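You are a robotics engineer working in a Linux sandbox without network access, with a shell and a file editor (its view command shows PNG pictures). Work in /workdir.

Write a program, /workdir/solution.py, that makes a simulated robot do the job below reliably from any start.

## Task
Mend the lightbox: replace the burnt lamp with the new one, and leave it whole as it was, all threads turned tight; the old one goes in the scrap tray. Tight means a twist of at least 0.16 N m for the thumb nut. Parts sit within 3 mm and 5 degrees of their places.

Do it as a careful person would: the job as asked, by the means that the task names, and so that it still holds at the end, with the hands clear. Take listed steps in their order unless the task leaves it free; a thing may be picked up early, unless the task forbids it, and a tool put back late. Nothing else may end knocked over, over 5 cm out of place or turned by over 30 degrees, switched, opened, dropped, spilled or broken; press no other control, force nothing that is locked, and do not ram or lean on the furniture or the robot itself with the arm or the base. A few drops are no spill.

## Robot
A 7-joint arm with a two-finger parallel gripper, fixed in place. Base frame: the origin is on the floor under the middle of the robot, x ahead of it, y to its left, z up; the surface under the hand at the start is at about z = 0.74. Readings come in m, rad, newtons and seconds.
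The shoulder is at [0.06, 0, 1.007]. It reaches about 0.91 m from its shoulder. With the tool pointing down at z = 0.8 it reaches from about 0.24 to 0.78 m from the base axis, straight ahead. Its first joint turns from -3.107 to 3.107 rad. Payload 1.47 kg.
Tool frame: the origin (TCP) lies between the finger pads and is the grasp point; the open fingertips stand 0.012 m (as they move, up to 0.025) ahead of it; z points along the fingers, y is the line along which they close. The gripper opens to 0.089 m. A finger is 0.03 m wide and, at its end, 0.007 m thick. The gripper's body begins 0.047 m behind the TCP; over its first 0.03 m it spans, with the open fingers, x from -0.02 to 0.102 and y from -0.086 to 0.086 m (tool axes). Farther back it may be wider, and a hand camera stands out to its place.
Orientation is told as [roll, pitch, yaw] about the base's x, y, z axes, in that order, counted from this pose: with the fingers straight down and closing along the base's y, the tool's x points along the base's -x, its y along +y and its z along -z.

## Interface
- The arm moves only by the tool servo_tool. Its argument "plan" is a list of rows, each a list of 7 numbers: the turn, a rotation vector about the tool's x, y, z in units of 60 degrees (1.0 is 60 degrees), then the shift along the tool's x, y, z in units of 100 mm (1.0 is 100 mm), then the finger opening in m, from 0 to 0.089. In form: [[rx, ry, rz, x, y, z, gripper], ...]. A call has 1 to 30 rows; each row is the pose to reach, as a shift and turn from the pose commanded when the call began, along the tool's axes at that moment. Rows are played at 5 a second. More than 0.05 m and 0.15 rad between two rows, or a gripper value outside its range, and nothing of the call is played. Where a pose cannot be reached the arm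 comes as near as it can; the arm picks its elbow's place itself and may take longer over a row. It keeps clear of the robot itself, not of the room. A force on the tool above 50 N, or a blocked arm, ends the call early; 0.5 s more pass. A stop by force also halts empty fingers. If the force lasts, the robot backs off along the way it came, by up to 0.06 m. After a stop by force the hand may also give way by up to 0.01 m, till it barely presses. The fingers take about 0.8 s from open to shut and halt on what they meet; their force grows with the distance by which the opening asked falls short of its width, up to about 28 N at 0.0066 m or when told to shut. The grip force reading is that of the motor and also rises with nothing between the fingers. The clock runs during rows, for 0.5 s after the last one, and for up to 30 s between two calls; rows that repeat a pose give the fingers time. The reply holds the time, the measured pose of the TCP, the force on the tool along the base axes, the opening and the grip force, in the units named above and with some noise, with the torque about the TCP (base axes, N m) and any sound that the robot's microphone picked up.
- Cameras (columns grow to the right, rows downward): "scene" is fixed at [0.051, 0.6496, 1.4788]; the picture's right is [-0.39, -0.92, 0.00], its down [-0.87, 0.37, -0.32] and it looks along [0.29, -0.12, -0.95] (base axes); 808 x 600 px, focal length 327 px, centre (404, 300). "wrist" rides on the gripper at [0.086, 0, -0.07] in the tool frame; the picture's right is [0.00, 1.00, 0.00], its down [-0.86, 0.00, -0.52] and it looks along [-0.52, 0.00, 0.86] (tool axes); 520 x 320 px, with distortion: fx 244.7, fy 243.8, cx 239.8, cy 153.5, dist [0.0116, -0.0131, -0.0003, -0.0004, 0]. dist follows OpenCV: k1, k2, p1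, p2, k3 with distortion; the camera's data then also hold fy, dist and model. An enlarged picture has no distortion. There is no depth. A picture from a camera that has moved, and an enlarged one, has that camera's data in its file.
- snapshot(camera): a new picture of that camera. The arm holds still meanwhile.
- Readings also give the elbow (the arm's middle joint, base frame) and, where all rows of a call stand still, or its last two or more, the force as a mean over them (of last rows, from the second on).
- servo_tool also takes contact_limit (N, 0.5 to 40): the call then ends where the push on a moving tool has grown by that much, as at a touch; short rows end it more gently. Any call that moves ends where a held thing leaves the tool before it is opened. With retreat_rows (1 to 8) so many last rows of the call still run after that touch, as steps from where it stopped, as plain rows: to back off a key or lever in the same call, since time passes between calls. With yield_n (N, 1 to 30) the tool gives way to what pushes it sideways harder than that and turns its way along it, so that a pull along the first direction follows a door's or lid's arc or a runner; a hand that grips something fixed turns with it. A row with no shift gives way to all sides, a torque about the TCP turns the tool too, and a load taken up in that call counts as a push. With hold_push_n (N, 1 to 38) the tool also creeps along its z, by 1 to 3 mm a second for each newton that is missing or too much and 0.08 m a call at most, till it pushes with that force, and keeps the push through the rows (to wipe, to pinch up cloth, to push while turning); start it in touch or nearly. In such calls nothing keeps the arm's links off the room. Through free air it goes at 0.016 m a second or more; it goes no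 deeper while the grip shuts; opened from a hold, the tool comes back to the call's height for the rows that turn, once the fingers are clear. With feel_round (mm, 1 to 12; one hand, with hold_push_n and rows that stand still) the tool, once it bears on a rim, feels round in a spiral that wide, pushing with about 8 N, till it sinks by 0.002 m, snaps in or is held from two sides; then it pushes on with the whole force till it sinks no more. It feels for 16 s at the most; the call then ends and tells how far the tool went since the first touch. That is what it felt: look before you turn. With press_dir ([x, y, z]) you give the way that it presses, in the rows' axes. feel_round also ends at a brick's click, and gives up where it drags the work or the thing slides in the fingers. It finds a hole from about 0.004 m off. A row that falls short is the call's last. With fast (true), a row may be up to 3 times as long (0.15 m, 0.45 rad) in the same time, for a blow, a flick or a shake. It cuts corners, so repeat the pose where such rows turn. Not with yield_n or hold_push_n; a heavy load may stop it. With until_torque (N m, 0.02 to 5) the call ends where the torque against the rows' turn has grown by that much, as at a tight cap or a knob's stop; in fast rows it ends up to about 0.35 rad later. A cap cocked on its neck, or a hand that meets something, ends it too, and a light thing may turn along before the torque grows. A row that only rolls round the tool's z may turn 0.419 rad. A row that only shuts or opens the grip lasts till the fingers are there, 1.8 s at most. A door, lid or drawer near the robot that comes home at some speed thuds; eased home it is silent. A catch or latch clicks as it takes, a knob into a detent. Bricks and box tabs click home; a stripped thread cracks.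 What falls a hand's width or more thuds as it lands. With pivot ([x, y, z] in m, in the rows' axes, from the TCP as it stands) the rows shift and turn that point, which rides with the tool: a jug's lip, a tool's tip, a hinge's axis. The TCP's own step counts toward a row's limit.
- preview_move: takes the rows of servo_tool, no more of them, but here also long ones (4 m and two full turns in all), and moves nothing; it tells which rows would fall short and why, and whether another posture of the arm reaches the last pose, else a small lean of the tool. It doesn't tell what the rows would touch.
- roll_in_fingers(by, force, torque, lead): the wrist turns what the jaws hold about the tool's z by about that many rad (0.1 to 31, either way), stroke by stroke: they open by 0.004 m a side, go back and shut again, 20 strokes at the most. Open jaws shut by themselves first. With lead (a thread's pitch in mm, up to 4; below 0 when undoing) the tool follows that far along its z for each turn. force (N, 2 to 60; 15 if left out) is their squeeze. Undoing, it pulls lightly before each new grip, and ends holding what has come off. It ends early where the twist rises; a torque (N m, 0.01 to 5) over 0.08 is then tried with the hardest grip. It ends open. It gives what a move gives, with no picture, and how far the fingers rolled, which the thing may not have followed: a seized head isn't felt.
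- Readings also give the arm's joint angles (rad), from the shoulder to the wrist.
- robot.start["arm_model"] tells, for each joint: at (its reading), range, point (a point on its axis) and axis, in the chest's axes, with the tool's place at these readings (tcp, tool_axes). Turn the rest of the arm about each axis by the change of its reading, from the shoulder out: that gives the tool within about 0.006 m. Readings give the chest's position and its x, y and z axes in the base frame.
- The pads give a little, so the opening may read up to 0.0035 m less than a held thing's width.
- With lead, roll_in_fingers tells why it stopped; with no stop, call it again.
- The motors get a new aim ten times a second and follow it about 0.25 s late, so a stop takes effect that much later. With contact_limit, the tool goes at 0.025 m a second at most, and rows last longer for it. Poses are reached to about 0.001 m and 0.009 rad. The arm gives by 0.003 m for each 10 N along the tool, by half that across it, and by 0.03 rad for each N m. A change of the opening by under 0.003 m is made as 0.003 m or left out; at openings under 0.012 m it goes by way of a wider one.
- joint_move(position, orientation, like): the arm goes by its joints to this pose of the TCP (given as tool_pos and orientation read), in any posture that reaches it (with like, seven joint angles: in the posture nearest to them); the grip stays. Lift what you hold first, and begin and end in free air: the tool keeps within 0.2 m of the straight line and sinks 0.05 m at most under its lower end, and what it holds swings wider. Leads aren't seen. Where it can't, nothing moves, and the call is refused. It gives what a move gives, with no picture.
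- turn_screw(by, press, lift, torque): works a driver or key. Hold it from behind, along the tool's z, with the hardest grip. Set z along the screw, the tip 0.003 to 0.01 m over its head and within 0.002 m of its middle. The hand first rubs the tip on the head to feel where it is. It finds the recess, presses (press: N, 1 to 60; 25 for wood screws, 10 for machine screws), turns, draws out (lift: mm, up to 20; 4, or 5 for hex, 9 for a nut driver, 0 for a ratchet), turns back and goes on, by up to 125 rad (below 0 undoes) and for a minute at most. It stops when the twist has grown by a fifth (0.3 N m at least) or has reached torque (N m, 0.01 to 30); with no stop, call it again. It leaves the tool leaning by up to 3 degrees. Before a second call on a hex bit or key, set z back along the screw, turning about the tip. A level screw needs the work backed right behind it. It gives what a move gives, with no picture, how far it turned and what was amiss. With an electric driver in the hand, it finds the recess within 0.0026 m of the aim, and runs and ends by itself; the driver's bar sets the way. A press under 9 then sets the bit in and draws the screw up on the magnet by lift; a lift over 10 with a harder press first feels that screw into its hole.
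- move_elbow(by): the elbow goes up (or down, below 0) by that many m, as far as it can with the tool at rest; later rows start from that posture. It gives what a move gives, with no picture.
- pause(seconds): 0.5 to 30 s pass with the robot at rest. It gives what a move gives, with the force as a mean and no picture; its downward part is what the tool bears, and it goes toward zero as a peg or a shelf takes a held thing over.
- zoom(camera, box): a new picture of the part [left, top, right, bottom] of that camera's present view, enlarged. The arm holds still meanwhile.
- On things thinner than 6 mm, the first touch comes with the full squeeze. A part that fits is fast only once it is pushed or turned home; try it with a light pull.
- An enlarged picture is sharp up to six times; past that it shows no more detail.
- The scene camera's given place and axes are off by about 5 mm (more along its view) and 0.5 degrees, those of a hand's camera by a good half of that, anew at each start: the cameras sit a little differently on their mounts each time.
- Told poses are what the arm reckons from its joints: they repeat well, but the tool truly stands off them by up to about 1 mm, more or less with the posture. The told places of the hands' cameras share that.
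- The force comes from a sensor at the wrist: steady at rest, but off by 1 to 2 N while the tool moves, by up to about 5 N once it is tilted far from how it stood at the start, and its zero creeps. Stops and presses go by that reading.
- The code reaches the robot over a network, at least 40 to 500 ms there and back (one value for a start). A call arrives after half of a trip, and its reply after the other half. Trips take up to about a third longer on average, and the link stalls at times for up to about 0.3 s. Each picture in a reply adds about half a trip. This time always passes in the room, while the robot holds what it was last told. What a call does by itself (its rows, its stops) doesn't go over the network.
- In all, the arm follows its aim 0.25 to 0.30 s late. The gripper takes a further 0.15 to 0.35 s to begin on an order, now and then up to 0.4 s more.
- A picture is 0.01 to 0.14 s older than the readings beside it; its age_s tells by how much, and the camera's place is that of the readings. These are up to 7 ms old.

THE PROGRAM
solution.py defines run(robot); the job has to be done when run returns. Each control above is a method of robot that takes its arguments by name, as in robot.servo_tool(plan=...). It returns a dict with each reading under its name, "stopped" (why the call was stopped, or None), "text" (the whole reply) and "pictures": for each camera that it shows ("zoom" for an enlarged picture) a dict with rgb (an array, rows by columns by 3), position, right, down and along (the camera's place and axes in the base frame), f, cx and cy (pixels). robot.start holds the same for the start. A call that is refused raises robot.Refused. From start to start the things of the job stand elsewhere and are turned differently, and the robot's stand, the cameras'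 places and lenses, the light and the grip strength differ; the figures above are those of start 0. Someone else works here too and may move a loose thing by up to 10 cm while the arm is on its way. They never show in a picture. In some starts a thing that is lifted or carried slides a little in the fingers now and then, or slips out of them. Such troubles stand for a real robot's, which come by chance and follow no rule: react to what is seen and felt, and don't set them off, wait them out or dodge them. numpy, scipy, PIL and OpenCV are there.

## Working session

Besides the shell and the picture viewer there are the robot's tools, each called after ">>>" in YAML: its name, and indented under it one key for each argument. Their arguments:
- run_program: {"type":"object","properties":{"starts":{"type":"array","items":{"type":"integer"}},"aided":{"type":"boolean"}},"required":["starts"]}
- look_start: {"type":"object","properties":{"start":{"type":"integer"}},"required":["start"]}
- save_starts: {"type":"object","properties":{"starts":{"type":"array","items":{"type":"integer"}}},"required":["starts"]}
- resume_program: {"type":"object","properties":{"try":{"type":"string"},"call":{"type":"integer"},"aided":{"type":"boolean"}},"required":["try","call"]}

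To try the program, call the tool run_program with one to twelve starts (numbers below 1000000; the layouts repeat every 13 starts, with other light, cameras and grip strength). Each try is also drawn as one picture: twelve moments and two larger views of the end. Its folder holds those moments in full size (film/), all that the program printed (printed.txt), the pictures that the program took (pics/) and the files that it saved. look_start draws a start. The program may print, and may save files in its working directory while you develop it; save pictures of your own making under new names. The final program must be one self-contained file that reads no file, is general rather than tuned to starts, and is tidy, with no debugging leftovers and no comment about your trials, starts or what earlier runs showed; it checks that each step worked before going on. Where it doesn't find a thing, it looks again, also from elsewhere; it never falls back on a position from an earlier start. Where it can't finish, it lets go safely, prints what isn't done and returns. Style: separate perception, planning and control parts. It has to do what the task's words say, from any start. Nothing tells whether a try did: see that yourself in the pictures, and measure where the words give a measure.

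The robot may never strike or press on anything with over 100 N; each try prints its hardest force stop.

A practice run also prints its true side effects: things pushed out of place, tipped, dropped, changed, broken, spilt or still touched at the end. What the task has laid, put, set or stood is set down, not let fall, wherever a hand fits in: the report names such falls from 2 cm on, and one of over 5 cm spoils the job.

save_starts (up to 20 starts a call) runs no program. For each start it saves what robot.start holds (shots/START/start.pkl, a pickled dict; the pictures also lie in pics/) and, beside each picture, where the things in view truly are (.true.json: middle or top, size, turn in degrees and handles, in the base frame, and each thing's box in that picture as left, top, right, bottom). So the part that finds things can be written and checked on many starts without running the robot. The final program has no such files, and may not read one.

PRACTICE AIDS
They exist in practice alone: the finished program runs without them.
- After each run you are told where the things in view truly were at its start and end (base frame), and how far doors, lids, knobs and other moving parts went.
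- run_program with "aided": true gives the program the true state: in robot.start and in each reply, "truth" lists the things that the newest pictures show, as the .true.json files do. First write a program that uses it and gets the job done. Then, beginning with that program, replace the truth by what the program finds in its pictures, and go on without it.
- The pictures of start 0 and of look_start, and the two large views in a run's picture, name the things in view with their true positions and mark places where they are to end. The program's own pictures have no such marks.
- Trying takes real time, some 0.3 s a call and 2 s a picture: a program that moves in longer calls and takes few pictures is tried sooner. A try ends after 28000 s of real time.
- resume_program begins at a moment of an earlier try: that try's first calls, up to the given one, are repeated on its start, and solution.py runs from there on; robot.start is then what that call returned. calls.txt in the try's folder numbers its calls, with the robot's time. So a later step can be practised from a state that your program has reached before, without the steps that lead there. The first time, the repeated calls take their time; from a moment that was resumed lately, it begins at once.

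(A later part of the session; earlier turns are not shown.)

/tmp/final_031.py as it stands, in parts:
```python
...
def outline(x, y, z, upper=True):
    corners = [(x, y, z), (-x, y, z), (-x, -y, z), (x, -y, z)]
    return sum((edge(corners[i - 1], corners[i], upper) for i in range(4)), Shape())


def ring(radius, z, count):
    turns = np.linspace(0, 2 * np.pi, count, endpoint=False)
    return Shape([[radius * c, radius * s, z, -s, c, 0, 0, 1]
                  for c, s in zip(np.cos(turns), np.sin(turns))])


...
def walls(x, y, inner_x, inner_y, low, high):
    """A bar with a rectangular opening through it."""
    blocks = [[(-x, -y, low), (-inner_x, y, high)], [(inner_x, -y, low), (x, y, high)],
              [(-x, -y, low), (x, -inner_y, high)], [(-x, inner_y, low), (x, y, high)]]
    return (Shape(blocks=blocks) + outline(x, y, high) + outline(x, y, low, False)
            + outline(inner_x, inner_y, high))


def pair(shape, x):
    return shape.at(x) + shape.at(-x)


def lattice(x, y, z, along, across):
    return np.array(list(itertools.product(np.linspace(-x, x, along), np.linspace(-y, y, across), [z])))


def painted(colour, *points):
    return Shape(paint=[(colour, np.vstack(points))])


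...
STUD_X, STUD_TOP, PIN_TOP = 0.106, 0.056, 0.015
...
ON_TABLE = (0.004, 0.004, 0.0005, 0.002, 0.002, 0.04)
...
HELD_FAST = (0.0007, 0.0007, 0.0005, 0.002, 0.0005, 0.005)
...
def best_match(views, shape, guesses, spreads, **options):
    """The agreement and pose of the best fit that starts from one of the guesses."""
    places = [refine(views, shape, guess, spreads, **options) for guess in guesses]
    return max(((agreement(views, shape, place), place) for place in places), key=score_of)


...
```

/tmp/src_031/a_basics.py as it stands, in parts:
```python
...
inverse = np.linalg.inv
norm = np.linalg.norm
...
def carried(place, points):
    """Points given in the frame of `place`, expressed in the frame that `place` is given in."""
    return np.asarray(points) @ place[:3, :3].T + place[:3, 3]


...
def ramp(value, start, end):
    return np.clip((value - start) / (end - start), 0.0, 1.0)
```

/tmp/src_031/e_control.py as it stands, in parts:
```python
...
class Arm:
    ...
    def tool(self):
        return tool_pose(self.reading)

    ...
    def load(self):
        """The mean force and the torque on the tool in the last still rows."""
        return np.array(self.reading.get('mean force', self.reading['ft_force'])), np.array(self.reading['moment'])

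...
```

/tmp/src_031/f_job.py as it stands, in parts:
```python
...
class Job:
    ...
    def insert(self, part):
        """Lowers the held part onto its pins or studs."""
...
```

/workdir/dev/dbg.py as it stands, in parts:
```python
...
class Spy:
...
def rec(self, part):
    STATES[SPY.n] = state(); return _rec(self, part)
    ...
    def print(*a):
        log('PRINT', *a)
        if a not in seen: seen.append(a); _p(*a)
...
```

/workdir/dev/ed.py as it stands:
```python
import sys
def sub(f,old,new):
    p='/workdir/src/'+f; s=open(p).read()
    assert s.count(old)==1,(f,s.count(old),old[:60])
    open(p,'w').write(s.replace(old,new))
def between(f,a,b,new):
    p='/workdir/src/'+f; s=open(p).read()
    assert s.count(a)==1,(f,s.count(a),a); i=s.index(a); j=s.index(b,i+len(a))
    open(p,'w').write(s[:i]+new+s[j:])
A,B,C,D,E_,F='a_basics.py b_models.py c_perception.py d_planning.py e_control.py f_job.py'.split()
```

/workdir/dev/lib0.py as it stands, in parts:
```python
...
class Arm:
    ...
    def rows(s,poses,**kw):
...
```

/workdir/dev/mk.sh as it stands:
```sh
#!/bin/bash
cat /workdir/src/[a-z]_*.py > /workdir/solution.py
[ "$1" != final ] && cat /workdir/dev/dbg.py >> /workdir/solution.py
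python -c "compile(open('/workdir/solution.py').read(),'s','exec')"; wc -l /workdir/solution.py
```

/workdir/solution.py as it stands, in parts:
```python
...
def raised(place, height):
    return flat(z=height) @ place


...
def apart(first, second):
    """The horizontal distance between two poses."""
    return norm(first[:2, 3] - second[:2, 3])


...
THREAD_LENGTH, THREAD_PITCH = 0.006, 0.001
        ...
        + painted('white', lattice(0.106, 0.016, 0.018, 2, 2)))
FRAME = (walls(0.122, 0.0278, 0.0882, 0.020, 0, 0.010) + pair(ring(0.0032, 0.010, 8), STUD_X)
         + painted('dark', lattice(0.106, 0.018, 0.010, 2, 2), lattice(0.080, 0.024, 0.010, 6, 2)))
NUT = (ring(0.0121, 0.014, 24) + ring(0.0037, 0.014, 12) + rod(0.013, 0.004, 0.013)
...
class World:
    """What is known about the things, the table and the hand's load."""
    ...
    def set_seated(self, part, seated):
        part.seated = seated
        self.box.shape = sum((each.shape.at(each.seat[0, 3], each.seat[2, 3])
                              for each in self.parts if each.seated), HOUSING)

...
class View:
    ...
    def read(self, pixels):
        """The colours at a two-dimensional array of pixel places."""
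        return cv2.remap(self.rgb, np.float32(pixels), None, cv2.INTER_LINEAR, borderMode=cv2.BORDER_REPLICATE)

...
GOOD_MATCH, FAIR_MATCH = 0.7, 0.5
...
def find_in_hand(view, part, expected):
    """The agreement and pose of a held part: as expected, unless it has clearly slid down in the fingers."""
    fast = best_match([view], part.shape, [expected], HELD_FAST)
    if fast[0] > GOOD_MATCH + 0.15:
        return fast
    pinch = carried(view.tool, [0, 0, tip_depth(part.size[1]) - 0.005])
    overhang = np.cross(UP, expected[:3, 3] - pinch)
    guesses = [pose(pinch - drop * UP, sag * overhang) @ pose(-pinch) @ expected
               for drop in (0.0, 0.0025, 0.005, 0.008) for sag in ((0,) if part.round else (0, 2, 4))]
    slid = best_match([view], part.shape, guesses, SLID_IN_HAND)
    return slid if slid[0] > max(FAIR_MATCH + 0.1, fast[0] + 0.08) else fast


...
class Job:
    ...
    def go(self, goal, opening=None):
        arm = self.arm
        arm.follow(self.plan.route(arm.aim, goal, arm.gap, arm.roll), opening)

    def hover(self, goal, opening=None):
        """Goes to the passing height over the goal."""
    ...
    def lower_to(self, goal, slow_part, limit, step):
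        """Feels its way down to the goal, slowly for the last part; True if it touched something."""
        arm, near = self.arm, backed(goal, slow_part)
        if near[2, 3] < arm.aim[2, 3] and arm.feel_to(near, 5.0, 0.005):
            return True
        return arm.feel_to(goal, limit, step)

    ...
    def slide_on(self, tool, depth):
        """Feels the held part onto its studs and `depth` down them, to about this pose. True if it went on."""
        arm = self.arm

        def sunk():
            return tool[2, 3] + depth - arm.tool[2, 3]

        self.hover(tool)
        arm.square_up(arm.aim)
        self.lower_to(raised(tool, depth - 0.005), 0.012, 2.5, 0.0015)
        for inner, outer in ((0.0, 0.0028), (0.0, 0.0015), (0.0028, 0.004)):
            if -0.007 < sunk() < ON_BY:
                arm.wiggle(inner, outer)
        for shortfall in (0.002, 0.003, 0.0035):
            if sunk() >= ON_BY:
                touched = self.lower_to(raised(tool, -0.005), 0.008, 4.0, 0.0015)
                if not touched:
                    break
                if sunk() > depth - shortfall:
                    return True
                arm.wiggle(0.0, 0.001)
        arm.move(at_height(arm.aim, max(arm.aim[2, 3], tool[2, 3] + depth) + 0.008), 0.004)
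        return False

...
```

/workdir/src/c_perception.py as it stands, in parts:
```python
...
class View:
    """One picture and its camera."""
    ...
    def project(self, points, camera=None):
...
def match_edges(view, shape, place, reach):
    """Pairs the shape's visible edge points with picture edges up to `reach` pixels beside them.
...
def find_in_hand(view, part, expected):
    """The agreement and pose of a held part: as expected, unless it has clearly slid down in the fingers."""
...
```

View /tmp/m.png

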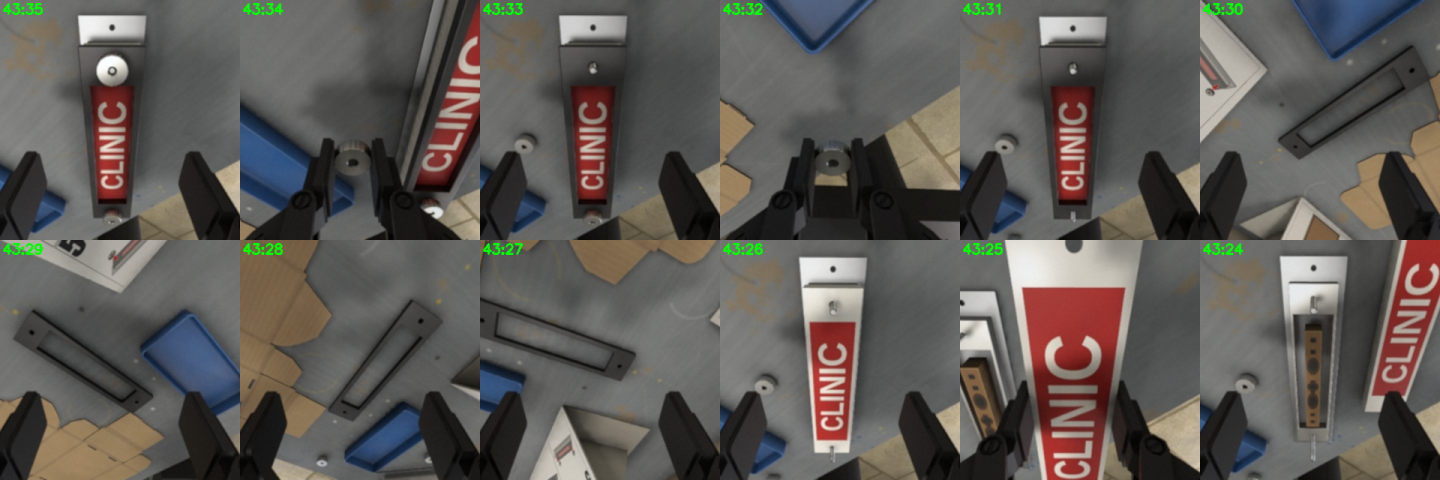

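>>> run_program:
  starts: [42]
  aided: true

```text
start 42: the program ran to its end; ended at 1045 s after 384 calls; force stops 0; side effects: none; picture: runs/032_start42/film.png
truly, at the start (base frame, m): lightbox housing middle [0.643, 0.233, 0.768], turned -81.0 degrees; new lamp middle [0.722, 0.03, 0.75], turned -154.0 degrees; sign face middle [0.643, 0.233, 0.765], turned -81.0 degrees; face frame middle [0.643, 0.233, 0.779], turned -81.0 degrees; thumb nut middle [0.626, 0.337, 0.791], turned -81.0 degrees; thumb nut middle [0.66, 0.128, 0.791], turned -81.0 degrees; scrap tray top [0.384, 0.349, 0.744], turned -45.0 degrees; scrap tray middle [0.384, 0.349, 0.752], turned -45.0 degrees; brown mailer right inner wall middle [0.217, 0.437, 0.741], turned to 0.0 degrees (shut 90.0, open 0.0); brown mailer right wall top middle [0.193, 0.461, 0.741], turned to 0.0 degrees (shut 90.0, open 0.0); brown mailer right outer wall middle [0.168, 0.486, 0.741], turned to 0.0 degrees (shut 90.0, open 0.0); brown mailer right back ear middle [0.227, 0.556, 0.741], turned to 0.0 degrees (shut 90.0, open 0.0); brown mailer right lid wing middle [0.285, 0.631, 0.741], turned to 0.0 degrees (shut 90.0, open 0.0)
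truly, at the end (base frame, m): lightbox housing middle [0.642, 0.234, 0.768], turned -81.0 degrees; sign face middle [0.642, 0.233, 0.765], turned -81.0 degrees; face frame middle [0.642, 0.233, 0.779], turned -81.0 degrees; thumb nut middle [0.625, 0.338, 0.791], turned -81.0 degrees; thumb nut middle [0.658, 0.129, 0.791], turned -85.0 degrees; burnt lamp middle [0.382, 0.348, 0.754], turned -135.0 degrees; scrap tray top [0.384, 0.349, 0.744], turned -45.0 degrees; scrap tray middle [0.384, 0.349, 0.752], turned -45.0 degrees; brown mailer right inner wall middle [0.217, 0.437, 0.741], turned to 0.0 degrees (shut 90.0, open 0.0)
truly, parts that move: brown mailer right inner wall turns from 90 (shut) to 0 (open) degrees: 0 at the start, 0 to 0 on the way, 0 at the end; brown mailer right wall top turns from 90 (shut) to 0 (open) degrees: 0 at the start, 0 to 0 on the way, 0 at the end; brown mailer right outer wall turns from 90 (shut) to 0 (open) degrees: 0 at the start, 0 to 0 on the way, 0 at the end; brown mailer right back ear turns from 90 (shut) to 0 (open) degrees: 0 at the start, 0 to 0 on the way, 0 at the end; brown mailer right lid wing turns from 90 (shut) to 0 (open) degrees: 0 at the start, 0 to 0 on the way, 0 at the end; brown mailer back wall turns from 90 (shut) to 0 (open) degrees: -0 at the start, -0 to -0 on the way, -0 at the end; brown mailer lid turns from 90 (shut) to 0 (open) degrees: -0 at the start, -0 to -0 on the way, -0 at the end; brown mailer right front ear turns from 90 (shut) to 0 (open) degrees: -0 at the start, -0 to -0 on the way, -0 at the end
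Mishap: the face frame does not go on
The lightbox is mended.
calls 384 sim 1045.4 real 772
```

```bash
cd /workdir; awk '/^#[0-9]+/{n=$1} /!! insert/{print n}' runs/032_start42/log.txt; python dev/lg.py 032_42 212 262 v | cut -c1-190
```

```text
#254
212 T sign f .547 .242 .823 -115 0
212  = fast .91 [ . -0.1 .9 . -0. 1.3]
212  = find_near lightbox .012 .73 (.6436 .2342 .7408 y98.84 t0.06)
212 > slide_on [(.6413 .2484 .7818 y98.77 t0.06)]
213 s13  [.6408,.2476,.8352] F[-0.18,-0.11,-1.0] M[.01,-.04,.01] 0.052 
213  settled [-0.8 -0.7 .6 9. -1. 3.2]
214 s2 t:5.0 [.6411,.2482,.8283] F[-0.3,-0.1,-0.9] M[.04,-.05,.0] 0.052 
215 s8 t:2.5 [.6413,.2485,.8155] F[0.0,-0.1,-1.0] M[.03,-.04,.03] 0.052 
216 s7 t:5.0 [.6412,.2479,.7841] F[0.1,-0.1,-1.1] M[.04,-.02,.04] 0.052 
217 s6 t:4.0 [.641,.2484,.7827] F[-0.2,-0.4,0.1] M[.13,-.03,.0] 0.052 ["stopped in row 5
217 > let_go [(.6431 .2342 .7565 y98.66 t0.00)]
218 s2  [.6407,.2479,.7826] F[0.22,-0.02,0.12] M[.02,.04,.0] 0.0585 
219 s5  [.6406,.248,.8086] F[0.04,-0.02,-0.07] M[.0,.02,.02] 0.0585 
219 > sits_right [sign face]
219 > locate [lightbox]
220 s10  [.6342,.2927,.8654] F[-0.14,-0.09,0.12] M[.01,-.01,.01] 0.0885 
221  = find_near lightbox .012 .9 (.6434 .2343 .7414 y98.84 t0.01)
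221  = check .91 [ .2 . 1.6 .9 -3.5 -0.9]
221 > install [face frame]
221 > fetch [face frame, (.6434 .2343 .7745 y98.84 t0.00)]
221 > locate [face frame]
222 s27  [.5235,.0191,.8659] F[-0.12,0.18,-0.06] M[-.02,-.01,.01] 0.0885 
223  = find_near face frame .012 .77 (.4932 .0458 .7400 y-39.81 t0.04)
223 > reach_down [face frame, (.5040 .0368 .7640 y-39.81 t0.00)]
224 s9  [.5042,.0361,.8286] F[-0.12,-0.07,0.09] M[.03,-.02,.01] 0.0715 
225 s11 t:5.0 [.5038,.0362,.7742] F[-0.3,0.0,0.1] M[.0,-.05,.0] 0.0715 
226 s4 t:3.0 [.504,.0364,.7645] F[0.0,0.0,0.2] M[.0,-.01,.0] 0.0715 
227 s2  [.5037,.0364,.7644] F[-0.13,-0.1,0.36] M[-.16,-.19,-.04] 0.056 
227 > lift [face frame, (-0.0139 .0000 .0239 y0.00 t0.17)]
228 s6  [.5042,.0362,.7888] F[0.0,0.04,-0.67] M[.0,.0,.01] 0.056 
228 > insert [face frame]
228 > locate [lightbox, ]
229 s18  [.6383,.2823,.8397] F[0.04,0.2,-0.85] M[.01,-.02,.01] 0.056 
230 T face f .627 .276 .820 -150 1
230  = fast .47 [ .1 -0. -0.1 -0. . 2.2]
230  = slid .74 [ . -0. -8.4 .1 -11.6 1.1]
230  = find_near lightbox .012 .83 (.6433 .2339 .7412 y98.78 t0.01)
230 > slide_on [(.6411 .2481 .8067 y98.72 t0.84)]
231 s18  [.6413,.2481,.8425] F[-0.11,0.29,-0.55] M[-.02,-.03,.02] 0.056 
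231  settled [-0. .2 .2 7.1 2.6 .3]
232 s2 t:5.0 [.6412,.2471,.8355] F[0.2,0.0,-0.7] M[.01,.01,.01] 0.056 
233 s8 t:2.5 [.6416,.2475,.8237] F[-0.3,-0.1,-0.4] M[.02,-.05,.0] 0.056 
234 s3 t:5.0 [.6416,.2475,.8096] F[-0.2,-0.3,-0.4] M[.03,-.01,.03] 0.056 
235 s6 t:4.0 [.6414,.2476,.8019] F[-0.2,-0.1,-0.4] M[.02,-.04,.02] 0.056 
236 s11  [.6414,.2479,.8368] F[-0.16,0.2,-0.7] M[-.03,-.03,.01] 0.056 
236 > locate [lightbox, ]
237 s18  [.6213,.2724,.8447] F[-0.06,-0.22,-0.41] M[.05,.0,.02] 0.056 
238 T face f .610 .266 .825 -150 0
238  = fast .66 [-0. . -0. .1 . -0.2]
238  = slid .72 [ .5 . -0.3 .1 6.1 1.5]
238  = find_near lightbox .012 .83 (.6432 .2339 .7412 y98.76 t0.02)
238 > slide_on [(.6410 .2481 .8067 y98.71 t0.84)]
239 s18  [.641,.2477,.8429] F[-0.01,-0.06,-0.89] M[.05,.01,.02] 0.056 
240 s5  [.6408,.2475,.8427] F[-0.14,0.31,-0.57] M[-.05,-.03,.01] 0.056 
240  settled [-0.6 -0.3 -0. 4.2 2.6 .3]
241 s2 t:5.0 [.6412,.2477,.8357] F[-0.1,0.0,-0.6] M[.01,-.04,.01] 0.056 
242 s8 t:2.5 [.6412,.2476,.8242] F[-0.1,0.1,-0.5] M[-.01,-.04,.0] 0.056 
243 s3 t:5.0 [.6409,.2474,.8094] F[0.6,-0.7,-0.5] M[.0,-.03,.06] 0.056 
244 s6 t:4.0 [.6409,.2474,.802] F[0.2,-0.2,-0.5] M[.01,-.02,.05] 0.056 
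245 s11  [.6407,.2479,.8374] F[-0.03,0.2,-0.39] M[-.04,-.01,.01] 0.056 
245 > locate [lightbox, ]
246 s18  [.6211,.2727,.8455] F[-0.05,0.27,-0.58] M[-.06,-.01,.01] 0.056 
247 T face f .610 .266 .826 -150 0
247  = fast .64 [-0. . -0. .1 . 1.4]
247  = slid .71 [ .5 . -0.2 .1 5.8 .9]
247  = find_near lightbox .012 .83 (.6431 .2341 .7413 y98.77 t0.03)
247 > slide_on [(.6410 .2483 .8067 y98.63 t0.83)]
248 s18  [.641,.2481,.8428] F[-0.08,-0.06,-0.32] M[.01,-.02,.01] 0.056 
248  settled [-0.2 -0. -0.1 5.3 4.6 .9]
249 s2 t:5.0 [.6412,.248,.8355] F[0.2,0.3,-0.8] M[-.04,.03,.02] 0.056 
250 s8 t:2.5 [.6411,.2482,.8233] F[-0.1,-0.1,-0.6] M[.03,-.04,.02] 0.056 
251 s3 t:5.0 [.6413,.2476,.8207] F[-0.2,-0.3,-0.4] M[.05,-.05,.02] 0.056 ["stopped in row 3
251 > wiggle []
252 s30 hold_push_n:3.0 [.6409,.2475,.7989] F[-0.44,-1.36,1.81] M[.24,-.03,.06] 0.056 
253 s3 t:4.0 [.6406,.2475,.8004] F[0.2,0.0,-0.8] M[.01,.02,.02] 0.056 
254 s11  [.6407,.2474,.8361] F[-0.15,-0.01,-0.83] M[.02,-.04,.01] 0.056 
254 !! insert the face frame does not go on
254 !! install the face frame does not go on
254 > recover [face frame]
254 > park []
254 > set_down [(.6331 .0241 .7405 y0.00 t0.00)]
255 s19  [.6477,.0235,.8425] F[-0.06,-0.13,-0.76] M[.01,-.01,.02] 0.056 
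256 T new la .643 .234 .754 -81 0; sign f .642 .233 .765 -81 0; face f .635 .023 .823 -180 1
256  = fast .74 [-0. . -0.2 .1 -0. -0.9]
256  = slid .74 [-0. . -0.2 .1 -0.3 -0.8]
257 s3  [.6477,.0235,.8426] F[0.02,-0.1,-0.87] M[.01,.01,.02] 0.056 
258 s12 t:5.0 [.6475,.0235,.785] F[-0.1,0.0,-0.4] M[.01,-.04,.02] 0.056 
259 s17 t:4.0 [.6477,.0233,.7647] F[-0.3,0.0,1.1] M[-.07,-.17,.0] 0.056 ["stopped in row 17
259 > let_go [(.6331 .0241 .7405 y0.00 t0.00)]
260 s2  [.6466,.023,.7638] F[0.01,0.07,0.42] M[-.03,-.01,.02] 0.0633 
261 s4  [.6467,.0234,.7818] F[-0.08,-0.01,0.21] M[-.03,-.02,.01] 0.0633 
261 > search [face frame]
262 s25  [.6447,-.051,.9202] F[0.21,0.16,-0.05] M[-.01,.04,.01] 0.0887 
```

```bash
cd /workdir; cat dev/v3.py; python - <<'E'
import pickle,numpy as np,cv2,sys
sys.path.insert(0,'/tmp'); import final_031 as S
r=pickle.load(open('/workdir/runs/032_start42/rec.pkl','rb'))
ims=[]
for x in r['rec']:
    if x['fn']=='find_in_hand' and x['thing']=='face frame':
        v=S.View.__new__(S.View); v.__dict__.update(x['view']); v.rgb=np.float32(v.rgb)
        exp=x['args'][0]; print(x['n'],x['result'][0])
        if x['n'] in(230,) or not ims:
            for P in (exp,x['result'][1]):
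                im=np.uint8(255*(v.rgb[...,::-1]/255)**0.6); im=cv2.resize(im,None,fx=2.4,fy=2.4,interpolation=cv2.INTER_CUBIC)
                pts,n,pix,st,_=S.match_edges(v,S.FRAME,P,1.5)
                for p,q,s in zip(v.project(S.carried(P,pts)),pix,st):
                    ok=s*S.ramp(np.linalg.norm(p-q),1.4,.7)
                    cv2.circle(im,tuple(np.int32((p+.5)*2.4)),2,(0,int(255*ok),int(255*(1-ok))),-1)
                ims.append(im[:,370:770])
cv2.imwrite('/tmp/m.png',np.hstack(ims))
E
```

```text
"""v3.py SCALE RUN:CALL[:thing] ... : recorded views with the results drawn"""
exec(open('/workdir/dev/core.py').read())
ims=[]; k=float(sys.argv[1]); cache={}
for a in sys.argv[2:]:
    p=a.split(':'); d='/workdir/runs/'+p[0].replace('_','_start')
    if d not in cache: cache[d]=loadrec(d)
    rs=[r for r in cache[d]['rec'] if r['n']==int(p[1]) and (len(p)<3 or p[2] in r['thing'])]
    r=max(rs,key=lambda r:r['result'][0]); ims.append(overlay(r['view'],[(r['shape'],r['result'][1])],k))
sheet(ims,2)
147 0.7282077604036312
230 0.7400162364094521
238 0.6566685403470967
247 0.6371708918402801
256 0.7398126835309855
278 0.678926517583002
```

View /tmp/m.png

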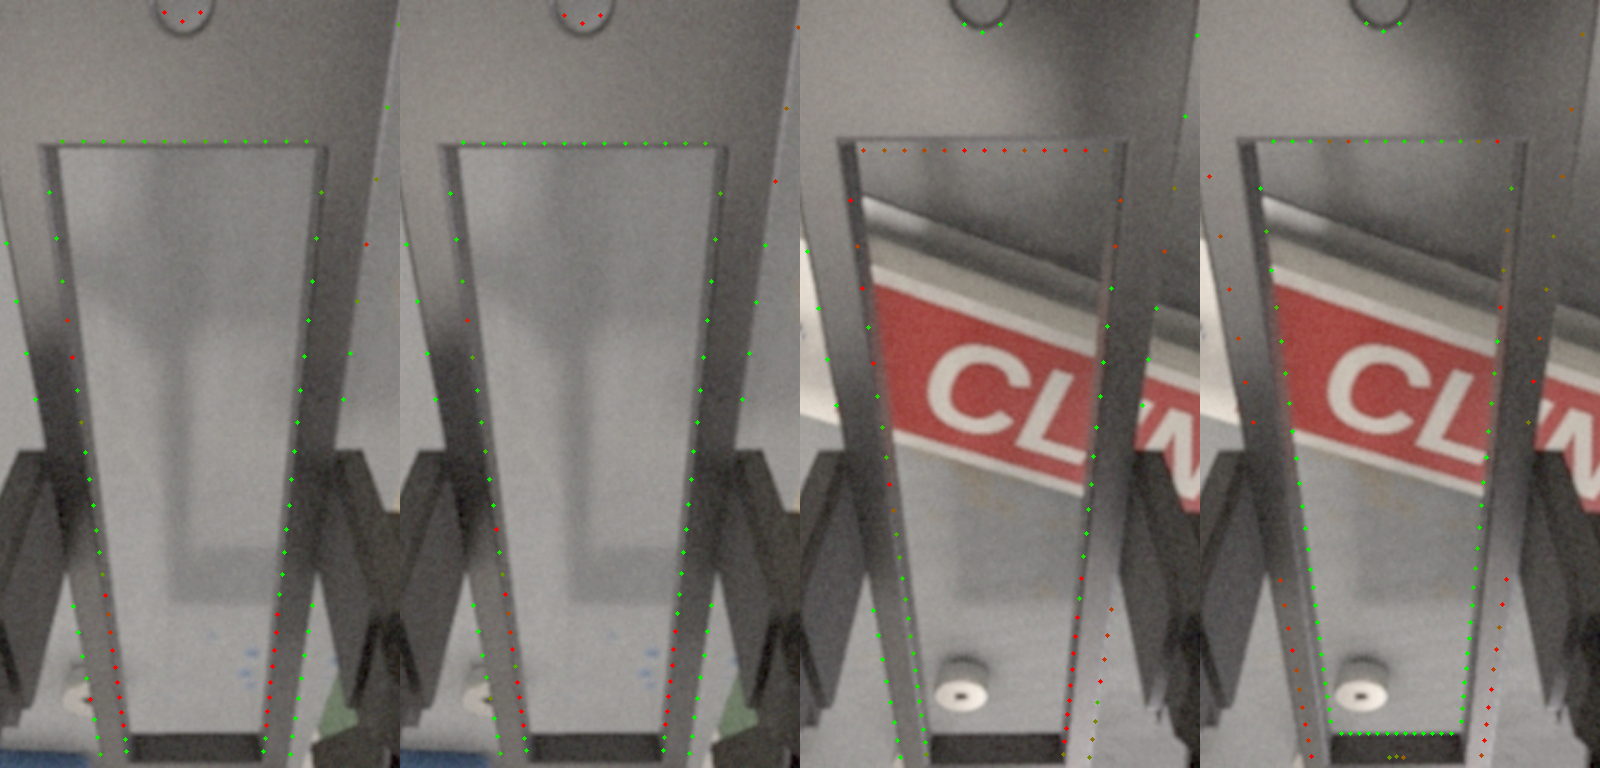

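```bash
cd /workdir; cat > /tmp/ff.py <<'E'
import pickle,numpy as np,cv2,sys,glob,types
sys.path.insert(0,'/tmp'); import final_031 as S
from final_031 import *
data=[]
for f in sorted(glob.glob('/workdir/runs/0[23]*/rec.pkl')):
    if int(f.split('/')[-2][:3]) not in (23,29,32): continue
    for x in pickle.load(open(f,'rb'))['rec']:
        if x['thing']=='face frame' and x['fn'] in('find_in_hand','find_near'):
            v=S.View.__new__(S.View); v.__dict__.update(x['view']); v.rgb=np.float32(v.rgb)
            if x['fn']=='find_near' and (x['result'][0]<.6 or x['size'][2]!=.010): continue
            data.append((f.split('/')[-2],x['n'],x['fn'],v,x['args'][0] if x['fn']=='find_in_hand' else x['result'][1]))
def frame(ix=.0882,iy=.020,oy=.0278,ox=.122,r=.0032,low=True):
    s=(walls(ox,oy,ix,iy,0,.010)+pair(ring(r,.010,8),STUD_X)+painted('dark',lattice(0.106,0.018,0.010,2,2),lattice(0.080,0.024,0.010,6,2)))
    return s+outline(ix,iy,0,False) if low else s
def ev(**k):
    sh=frame(**k); a=[];b=[]
    for _,n,fn,v,P in data:
        if fn=='find_in_hand': a.append(best_match([v],sh,[P],(0.0015,)+HELD_FAST[1:])[0])
        else: b.append(best_match([v],sh,[P],ON_TABLE)[0])
    print(k,'hand %.3f (10%% %.2f) table %.3f (min %.2f)'%(np.mean(a),np.percentile(a,10),np.mean(b),np.min(b)),flush=True)
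if __name__=='__main__':
    print(len(data)); ev(low=False); ev()
    for ix in (.0876,.0888,.0894,.090): ev(ix=ix)
    for iy in (.0196,.0204): ev(iy=iy)
    for r in (.0028,.0036,.004): ev(r=r)
E
python /tmp/ff.py
```

```text
81
{'low': False} hand 0.835 (10% 0.65) table 0.830 (min 0.69)
{} hand 0.779 (10% 0.61) table 0.827 (min 0.69)
{'ix': 0.0876} hand 0.664 (10% 0.50) table 0.798 (min 0.66)
{'ix': 0.0888} hand 0.835 (10% 0.65) table 0.836 (min 0.70)
{'ix': 0.0894} hand 0.827 (10% 0.68) table 0.817 (min 0.69)
{'ix': 0.09} hand 0.730 (10% 0.55) table 0.769 (min 0.65)
{'iy': 0.0196} hand 0.713 (10% 0.49) table 0.819 (min 0.68)
{'iy': 0.0204} hand 0.696 (10% 0.54) table 0.829 (min 0.70)
{'r': 0.0028} hand 0.772 (10% 0.61) table 0.823 (min 0.69)
{'r': 0.0036} hand 0.777 (10% 0.61) table 0.830 (min 0.68)
{'r': 0.004} hand 0.777 (10% 0.61) table 0.827 (min 0.67)
```

```bash
cd /workdir; cat > /tmp/ff2.py <<'E'
import sys; sys.path.insert(0,'/tmp'); from ff import *
import ff
def frame(ix=.0888,iy=.020,lx=.0888,ly=.020,low=True):
    s=(walls(.122,.0278,ix,iy,0,.010)+pair(ring(.0032,.010,8),STUD_X)+painted('dark',lattice(0.106,0.018,0.010,2,2),lattice(0.080,0.024,0.010,6,2)))
    return s+outline(lx,ly,0,False) if low else s
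ff.frame=frame
data[:]=[d for d in data if not (d[0]=='032_start42' and d[1] in (238,247,256))]
for k in (dict(ix=.0882,low=False),dict(low=False),dict(ix=.0891,low=False),{},dict(ix=.0891,lx=.0891),dict(ix=.0891,lx=.0888),dict(ix=.0888,lx=.0885),dict(ix=.089,lx=.089,iy=.0202)):
    ev(**k); part=types.SimpleNamespace(shape=frame(**k),size=np.array([.244,.056,.01]),round=False); out=[]; dx=[]
    for run,n,fn,v,P in data:
        if fn=='find_in_hand':
            m,Q=find_in_hand(v,part,P); d=inverse(P)@Q; dx.append(np.sign(P[:3,0]@v.tool[:3,0])*d[0,3])
            if abs(d[2,3])>.0015 or m<.62: out.append('%s:%d m%.2f dz%.1f'%(run[-2:],n,m,d[2,3]*1e3))
    print('    dx %.2f +- %.2f'%(1e3*np.mean(dx),1e3*np.std(dx)),out)
E
python /tmp/ff2.py
```

```text
{'ix': 0.0882, 'low': False} hand 0.844 (10% 0.68) table 0.830 (min 0.69)
    dx 0.16 +- 0.42 ['16:140 m0.87 dz-3.8', '19:244 m0.84 dz-7.6', '28:239 m0.91 dz-1.8', '34:268 m0.76 dz-2.8', '42:230 m0.74 dz-8.4']
{'low': False} hand 0.843 (10% 0.66) table 0.837 (min 0.68)
    dx -0.09 +- 0.36 ['16:140 m0.86 dz-3.9', '19:145 m0.78 dz1.6']
{'ix': 0.0891, 'low': False} hand 0.837 (10% 0.68) table 0.827 (min 0.68)
    dx -0.24 +- 0.41 ['16:140 m0.85 dz-4.1', '19:145 m0.58 dz0.3', '34:268 m0.75 dz-3.4']
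{} hand 0.853 (10% 0.69) table 0.836 (min 0.70)
    dx -0.02 +- 0.34 []
{'ix': 0.0891, 'lx': 0.0891} hand 0.859 (10% 0.76) table 0.830 (min 0.70)
    dx -0.16 +- 0.40 []
{'ix': 0.0891, 'lx': 0.0888} hand 0.858 (10% 0.75) table 0.827 (min 0.69)
    dx -0.18 +- 0.38 []
{'ix': 0.0888, 'lx': 0.0885} hand 0.838 (10% 0.63) table 0.833 (min 0.69)
    dx -0.00 +- 0.34 []
{'ix': 0.089, 'lx': 0.089, 'iy': 0.0202} hand 0.852 (10% 0.75) table 0.833 (min 0.70)
    dx -0.16 +- 0.37 []
```

```bash
cd /workdir; for a in "023_16 137 143" "023_19 242 247" "029_28 237 241" "029_34 266 271"; do echo == $a; python dev/lg.py $a v | grep -v '^[0-9]* >' | cut -c1-170; done
```

```text
== 023_16 137 143
137 s2  [.642,.2486,.7984] F[0.34,-0.34,0.76] M[.04,.03,.03] 0.056 
138 s7  [.6422,.2486,.8285] F[0.52,-0.36,-0.1] M[.06,.06,.01] 0.056 
139 s23  [.4475,.5194,.8334] F[0.4,-0.44,-0.3] M[.06,.02,.01] 0.056 
140 T face f .434 .514 .814 -160 0
140  = fast .56 [ .1 -0.1 .3 -0. . -4.8]
140  = slid .87 [-0.1 .2 -3.8 -0.1 12.9 -0.9]
141 s3  [.4476,.5196,.838] F[0.47,-0.37,-0.09] M[.06,.06,.01] 0.056 
142 s12 t:5.0 [.4474,.5195,.7814] F[0.9,-0.4,-0.5] M[.07,.12,.02] 0.056 
143 s17 t:4.0 [.4481,.5199,.7644] F[0.7,-0.5,1.3] M[-.04,.18,.07] 0.056 ["stopped in row 15
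== 023_19 242 247
242 s30  [.535,.2426,.8342] F[0.8,0.6,-0.5] M[-.12,.12,.0] 0.0561 
243 s13  [.5959,.1726,.841] F[0.71,-0.23,-0.95] M[.02,.12,-.01] 0.0561 
244 T face f .599 .185 .823 -103 0
244  = fast .48 [-0. .4 .4 . -0. -2.5]
244  = slid .84 [-0.2 .4 -7.6 -0. 8.5 -1.8]
244  = find_near lightbox .012 .81 (.5523 .1822 .7415 y146.34 t0.08)
245 s17  [.5638,.1742,.841] F[0.48,-0.12,-0.85] M[-.02,.07,-.01] 0.0561 
246 s5  [.5638,.1742,.8405] F[0.77,-0.23,-0.86] M[.01,.08,-.01] 0.0561 
246  settled [-0.3 .7 .5 -1.9 .5 3.9]
247 s2 t:5.0 [.5639,.1741,.8336] F[0.9,0.1,-0.6] M[-.02,.14,.0] 0.0561 
== 029_28 237 241
237 s6  [.7064,.1843,.7881] F[0.45,-0.32,-0.56] M[.01,.07,.0] 0.0559 
238 s23  [.6374,.1039,.8409] F[0.35,-0.65,-0.35] M[.05,.08,-.01] 0.0559 
239 T face f .642 .116 .822 -109 0
239  = fast .81 [-0.5 .7 -0.1 -0. -0. -1.6]
239  = slid .91 [ -0.4 .3 -1.8 -0.1 -19.7 4.2]
239  = find_near lightbox .012 .9 (.6307 .0838 .7417 y174.65 t0.06)
240 s23  [.6436,.0821,.8358] F[0.37,-0.15,-0.25] M[.02,.07,.0] 0.0559 
241 s5  [.6437,.0823,.835] F[0.45,-0.39,-0.68] M[.02,.11,.01] 0.0559 
== 029_34 266 271
266 s6  [-.0384,.5972,.7889] F[0.53,0.49,-0.35] M[-.07,.08,.01] 0.0559 
267 s20  [.3096,.5538,.8397] F[0.64,0.54,-0.23] M[-.09,.07,.01] 0.0559 
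268 T face f .308 .540 .820 86 0
268  = fast .63 [-0.3 -0.4 .1 -0. -0. -3.7]
268  = slid .76 [ -0.3 .4 -2.8 -0.1 -10.5 -4.8]
268  = find_near lightbox .012 .85 (.3091 .5539 .7423 y17.62 t0.03)
269 s17  [.3233,.5578,.8373] F[0.45,0.68,-0.36] M[-.08,.04,.0] 0.0559 
270 s5  [.3231,.5577,.837] F[0.66,0.69,-0.15] M[-.1,.07,.01] 0.0559 
270  settled [-0.2 .2 .6 -0.1 -0.5 1.8]
271 s2 t:5.0 [.3235,.5581,.8305] F[0.8,0.6,-0.3] M[-.09,.1,.02] 0.0559 
```

```bash
cd /workdir; python - <<'E'
exec(open('/workdir/dev/ed.py').read())
sub(B,'''FRAME = (walls(0.122, 0.0278, 0.0882, 0.020, 0, 0.010) + pair(ring(0.0032, 0.010, 8), STUD_X)
''','''FRAME = (walls(0.122, 0.0278, 0.089, 0.020, 0, 0.010) + outline(0.089, 0.020, 0, False)
         + pair(ring(0.0032, 0.010, 8), STUD_X)
''')
sub(F,"touched = self.lower_to(raised(tool, -0.005), 0.008, 4.0, 0.0015)","touched = self.lower_to(raised(tool, -beyond), beyond + 0.003, 4.0, 0.0015)")
sub(F,'''        arm = self.arm

        def sunk():''','''        arm = self.arm
        beyond = THREAD_LENGTH - 0.001 if self.world.held.round else 0.011

        def sunk():''')
E
dev/mk.sh final; cp solution.py /tmp/new.py; cat > /tmp/reg.py <<'E'
import pickle,numpy as np,sys,glob,itertools,re
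sys.path.insert(0,'/tmp'); import final_031 as O, new as N
def boxes(M):
    out={}
    for combo in itertools.product((0,1),repeat=6):
        w=M.World()
        for p,s in zip(w.parts,combo): w.set_seated(p,bool(s))
        out[combo]=w.box.shape
    return out
BO,BN=boxes(O),boxes(N); rows=[]
for f in sorted(glob.glob('/workdir/runs/0[23]*/rec.pkl')):
    run=f.split('/')[-2]
    if int(run[:3]) not in (23,29,32): continue
    for x in pickle.load(open(f,'rb'))['rec']:
        if x['fn']=='find_in_hand':
            d=O.inverse(x['args'][0])@x['result'][1]
            if (abs(d[2,3])>.0015 or x['result'][0]<.6) and x['thing']!='face frame': print(run,x['n'],x['thing'],'m %.2f dz %.1f'%(x['result'][0],1e3*d[2,3]))
        if x['thing']=='lightbox' and x['fn']=='find_near' and x['result'][0]>.5 and int(run[:3])==29:
            c=[k for k,s in BO.items() if s.edges.shape==x['shape']['edges'].shape and np.allclose(s.edges,x['shape']['edges'])]
            if not c or not c[0][3]: continue
            v=O.View.__new__(O.View); v.__dict__.update(x['view']); v.rgb=np.float32(v.rgb)
            a=O.best_match([v],BO[c[0]],[x['result'][1]],O.ON_TABLE); b=O.best_match([v],BN[c[0]],[x['result'][1]],O.ON_TABLE)
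            rows.append((a[0],b[0],1e3*O.apart(a[1],b[1])))
r=np.array(rows); print(len(r),'mean',r.mean(0),'min',r.min(0),'5%',np.percentile(r,5,axis=0),'max',r.max(0))
E
python /tmp/reg.py
```

```text
2067 /workdir/solution.py
023_start13 195 new lamp m 0.97 dz -2.6
023_start13 243 new lamp m 0.79 dz -3.1
023_start13 297 new lamp m 0.80 dz -2.2
023_start13 312 new lamp m 0.68 dz 1.8
023_start13 355 new lamp m 0.69 dz -1.6
023_start14 168 burnt lamp m 0.90 dz 1.6
023_start14 372 thumb nut m 0.37 dz 0.1
023_start17 203 new lamp m 0.78 dz -4.0
023_start18 191 new lamp m 0.00 dz -0.1
023_start18 193 new lamp m 0.00 dz -0.1
023_start19 173 burnt lamp m 0.88 dz 1.6
023_start19 190 new lamp m 0.34 dz 0.1
023_start19 192 new lamp m 0.41 dz 0.1
023_start21 168 sign face m 0.98 dz -6.1
023_start22 234 burnt lamp m 0.19 dz -0.0
023_start22 236 burnt lamp m 0.22 dz -0.1
023_start22 289 new lamp m 0.92 dz 1.5
023_start22 305 new lamp m 0.91 dz 1.6
023_start22 321 new lamp m 0.91 dz 1.5
023_start22 353 new lamp m 0.91 dz 1.7
023_start23 76 thumb nut m 0.70 dz 1.9
023_start23 168 burnt lamp m 0.87 dz -3.2
029_start26 199 new lamp m 0.82 dz -6.0
029_start27 189 new lamp m 0.79 dz -5.6
029_start30 201 new lamp m 0.81 dz -2.0
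029_start33 198 new lamp m 0.00 dz 0.1
029_start33 200 new lamp m 0.00 dz 0.1
029_start36 301 thumb nut m 0.50 dz 0.1
174 mean [0.86068086 0.84852824 0.12809377] min [0.66828349 0.6816685  0.00561055] 5% [0.77459533 0.75007944 0.01493243] max [0.94989574 0.94295118 1.0180894 ]
```

```bash
cd /workdir; for a in "029_26 196 207" "029_27 186 196" "029_33 196 204"; do echo == $a; python dev/lg.py $a v | grep -v '^[0-9]* > [lfp]' | cut -c1-150; done; python dev/v3.py 1 029_26:199:new 029_27:189:new 029_33:198:new 029_36:301:nut
```

```text
== 029_26 196 207
196 s7 t:3.0 [.673,.4685,.7711] F[-1.4,-0.9,0.9] M[.06,-.15,-.07] 0.0344 
197 s2  [.673,.4684,.7711] F[-1.26,-0.91,0.87] M[.14,-.15,-.08] 0.018 
198 s6  [.6734,.4684,.7954] F[-1.03,-0.79,0.27] M[.05,-.11,-.06] 0.018 
199 T new la .674 .468 .774 -91 0
199  = fast .0 [ .1 -0.5 .1 .1 -0. -2.5]
199  = slid .82 [ 1.5 .1 -6. .1 -15.7 -2.1]
199 > set_down [(.4421 .3583 .7409 y-20.00 t0.00)]
200 s25  [.4429,.358,.8478] F[-0.02,-0.72,-1.13] M[.07,-.06,.03] 0.018 
201 T new la .442 .358 .827 160 1
201  = fast .79 [ .1 . -0. -0. . -1. ]
201  = slid .82 [ .5 .2 -2. -0. 2. -0.8]
202 s3  [.4423,.3587,.8477] F[0.03,-0.45,-1.32] M[.06,-.05,.02] 0.018 
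203 s12 t:5.0 [.4417,.3586,.7903] F[0.1,-0.5,-1.0] M[.05,-.05,.02] 0.018 
204 s17 t:4.0 [.4425,.3587,.7719] F[0.2,-0.6,-0.5] M[.03,-.07,.02] 0.018 ["stopped in row 16
205 s2  [.4417,.3579,.772] F[0.05,-0.56,-0.47] M[.06,-.06,.03] 0.0252 
206 s5  [.4415,.3578,.7999] F[0.21,-0.7,-0.44] M[.06,-.01,.01] 0.0252 
207 s13  [.441,.359,.8661] F[-0.28,-0.39,-0.37] M[.08,-.05,.01] 0.0884 
== 029_27 186 196
186 s7 t:3.0 [.844,.0346,.7718] F[0.5,-0.5,0.2] M[.07,.06,.04] 0.0335 
187 s2  [.8438,.0347,.7714] F[0.45,-0.42,0.29] M[.07,.08,.04] 0.0179 
188 s6  [.8444,.0345,.7955] F[0.56,-0.35,-0.45] M[.06,.05,.03] 0.0179 
189 T new la .845 .035 .774 -155 0
189  = fast .0 [ .2 . .1 -0. -0. -0.9]
189  = slid .79 [ 1.2 .5 -5.6 -0.1 2.8 .5]
189 > set_down [(.3375 .1792 .7405 y-50.00 t0.00)]
190 s26  [.3369,.1786,.8464] F[-0.02,-0.55,-0.38] M[.08,.03,-.01] 0.0179 
191 T new la .337 .179 .824 130 0
191  = fast .78 [ . . . . . -0.6]
191  = slid .81 [ .7 .4 -4. -0.1 1.8 -0.6]
192 s3  [.3369,.1786,.8464] F[0.31,-0.49,-0.39] M[.08,.02,.0] 0.0179 
193 s12 t:5.0 [.3375,.1791,.7894] F[0.2,-0.4,-0.4] M[.08,.0,.01] 0.0179 
194 s17 t:4.0 [.3373,.1793,.7721] F[0.0,-0.3,1.0] M[.05,-.02,.01] 0.0179 ["stopped in row 14
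195 s2  [.3374,.1793,.7722] F[0.12,-0.44,0.43] M[.09,.02,.01] 0.0252 
196 s5  [.3366,.1793,.7996] F[0.09,-0.45,0.18] M[.06,.0,.0] 0.0252 
== 029_33 196 204
196 s2  [.9022,-.0083,.7714] F[-0.07,-0.4,-0.57] M[.09,-.1,.06] 0.018 
197 s6  [.9023,-.0078,.7948] F[0.12,-0.31,-1.22] M[.07,-.09,.06] 0.018 
198 T new la .909 -0.005 .774 22 0
198  = fast .0 [ .2 -0.2 .1 . -0. -0.5]
198  = slid .0 [-0. -0.2 .5 . -1.2 -0.5]
198 > set_down [(.7162 .0611 .7409 y-80.00 t0.00)]
199 s24  [.7156,.0665,.8417] F[-0.38,-0.51,-0.55] M[.04,-.04,.05] 0.018 
200 T new la .717 .059 .820 -80 0
200  = fast .0 [ .2 -0.3 .1 . -0. -0.5]
200  = slid .0 [-0. -0.3 .4 . -1.2 -0.5]
201 s3  [.7156,.0665,.8417] F[-0.27,-0.53,-0.55] M[.06,-.03,.04] 0.018 
202 s12 t:5.0 [.7161,.0665,.7842] F[-0.1,-0.5,-0.2] M[.07,-.02,.03] 0.018 
203 s17 t:4.0 [.7163,.0665,.7714] F[-0.4,-0.8,0.5] M[.06,-.03,.05] 0.018 ["stopped in row 13
204 s2  [.7163,.0665,.7714] F[-0.16,-0.53,0.0] M[.04,.0,.01] 0.0252 
```

View /tmp/m.png

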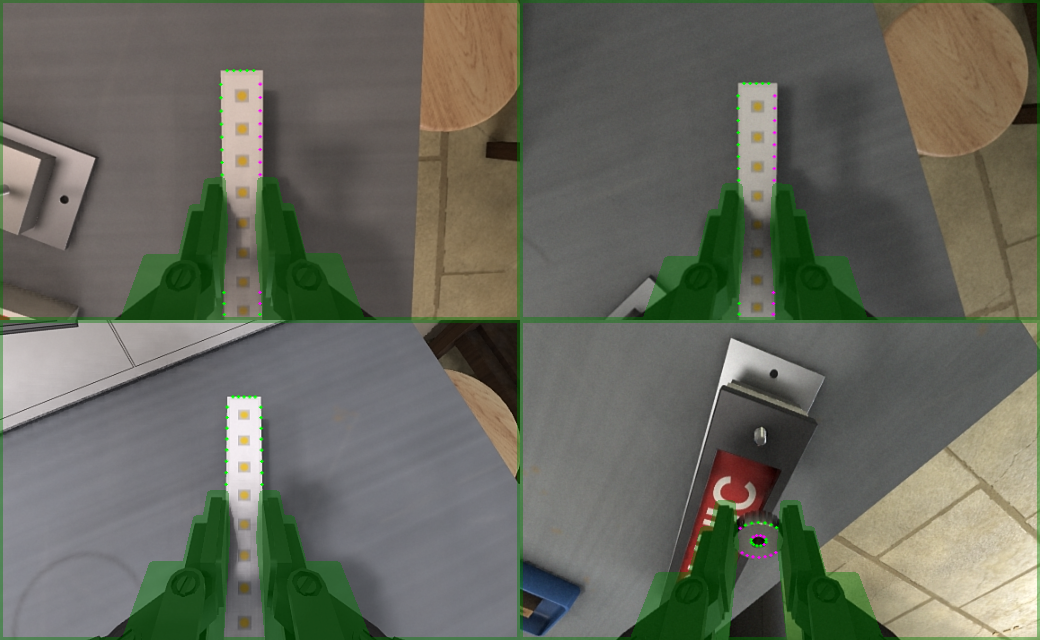

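```bash
cd /workdir; python - <<'E'
exec(open('/workdir/dev/ed.py').read())
sub(C,'''    if fast[0] > GOOD_MATCH + 0.15:
        return fast
''','''    too_little_in_sight = fast[0] == 0
    if too_little_in_sight or fast[0] > GOOD_MATCH + 0.15:
        return fast
''')
E
dev/mk.sh; SLIP=0.002 python dev/mock.py 3 7; rm -rf /tmp/src_033; cp -r src /tmp/src_033; dev/mk.sh final; cp solution.py /tmp/final_033.py
```

```text
2172 /workdir/solution.py
== layout 3
Mishap: it slipped out of the fingers
The lightbox is mended.
calls 350 sim 755.0 real 16
   min spare 0.033 max roll 2.16 bend 0.35 
== layout 7
Mishap: it slipped out of the fingers
The lightbox is mended.
calls 503 sim 1107.7 real 27
   min spare 0.004 max roll 2.24 bend 0.35 slid
2068 /workdir/solution.py
```

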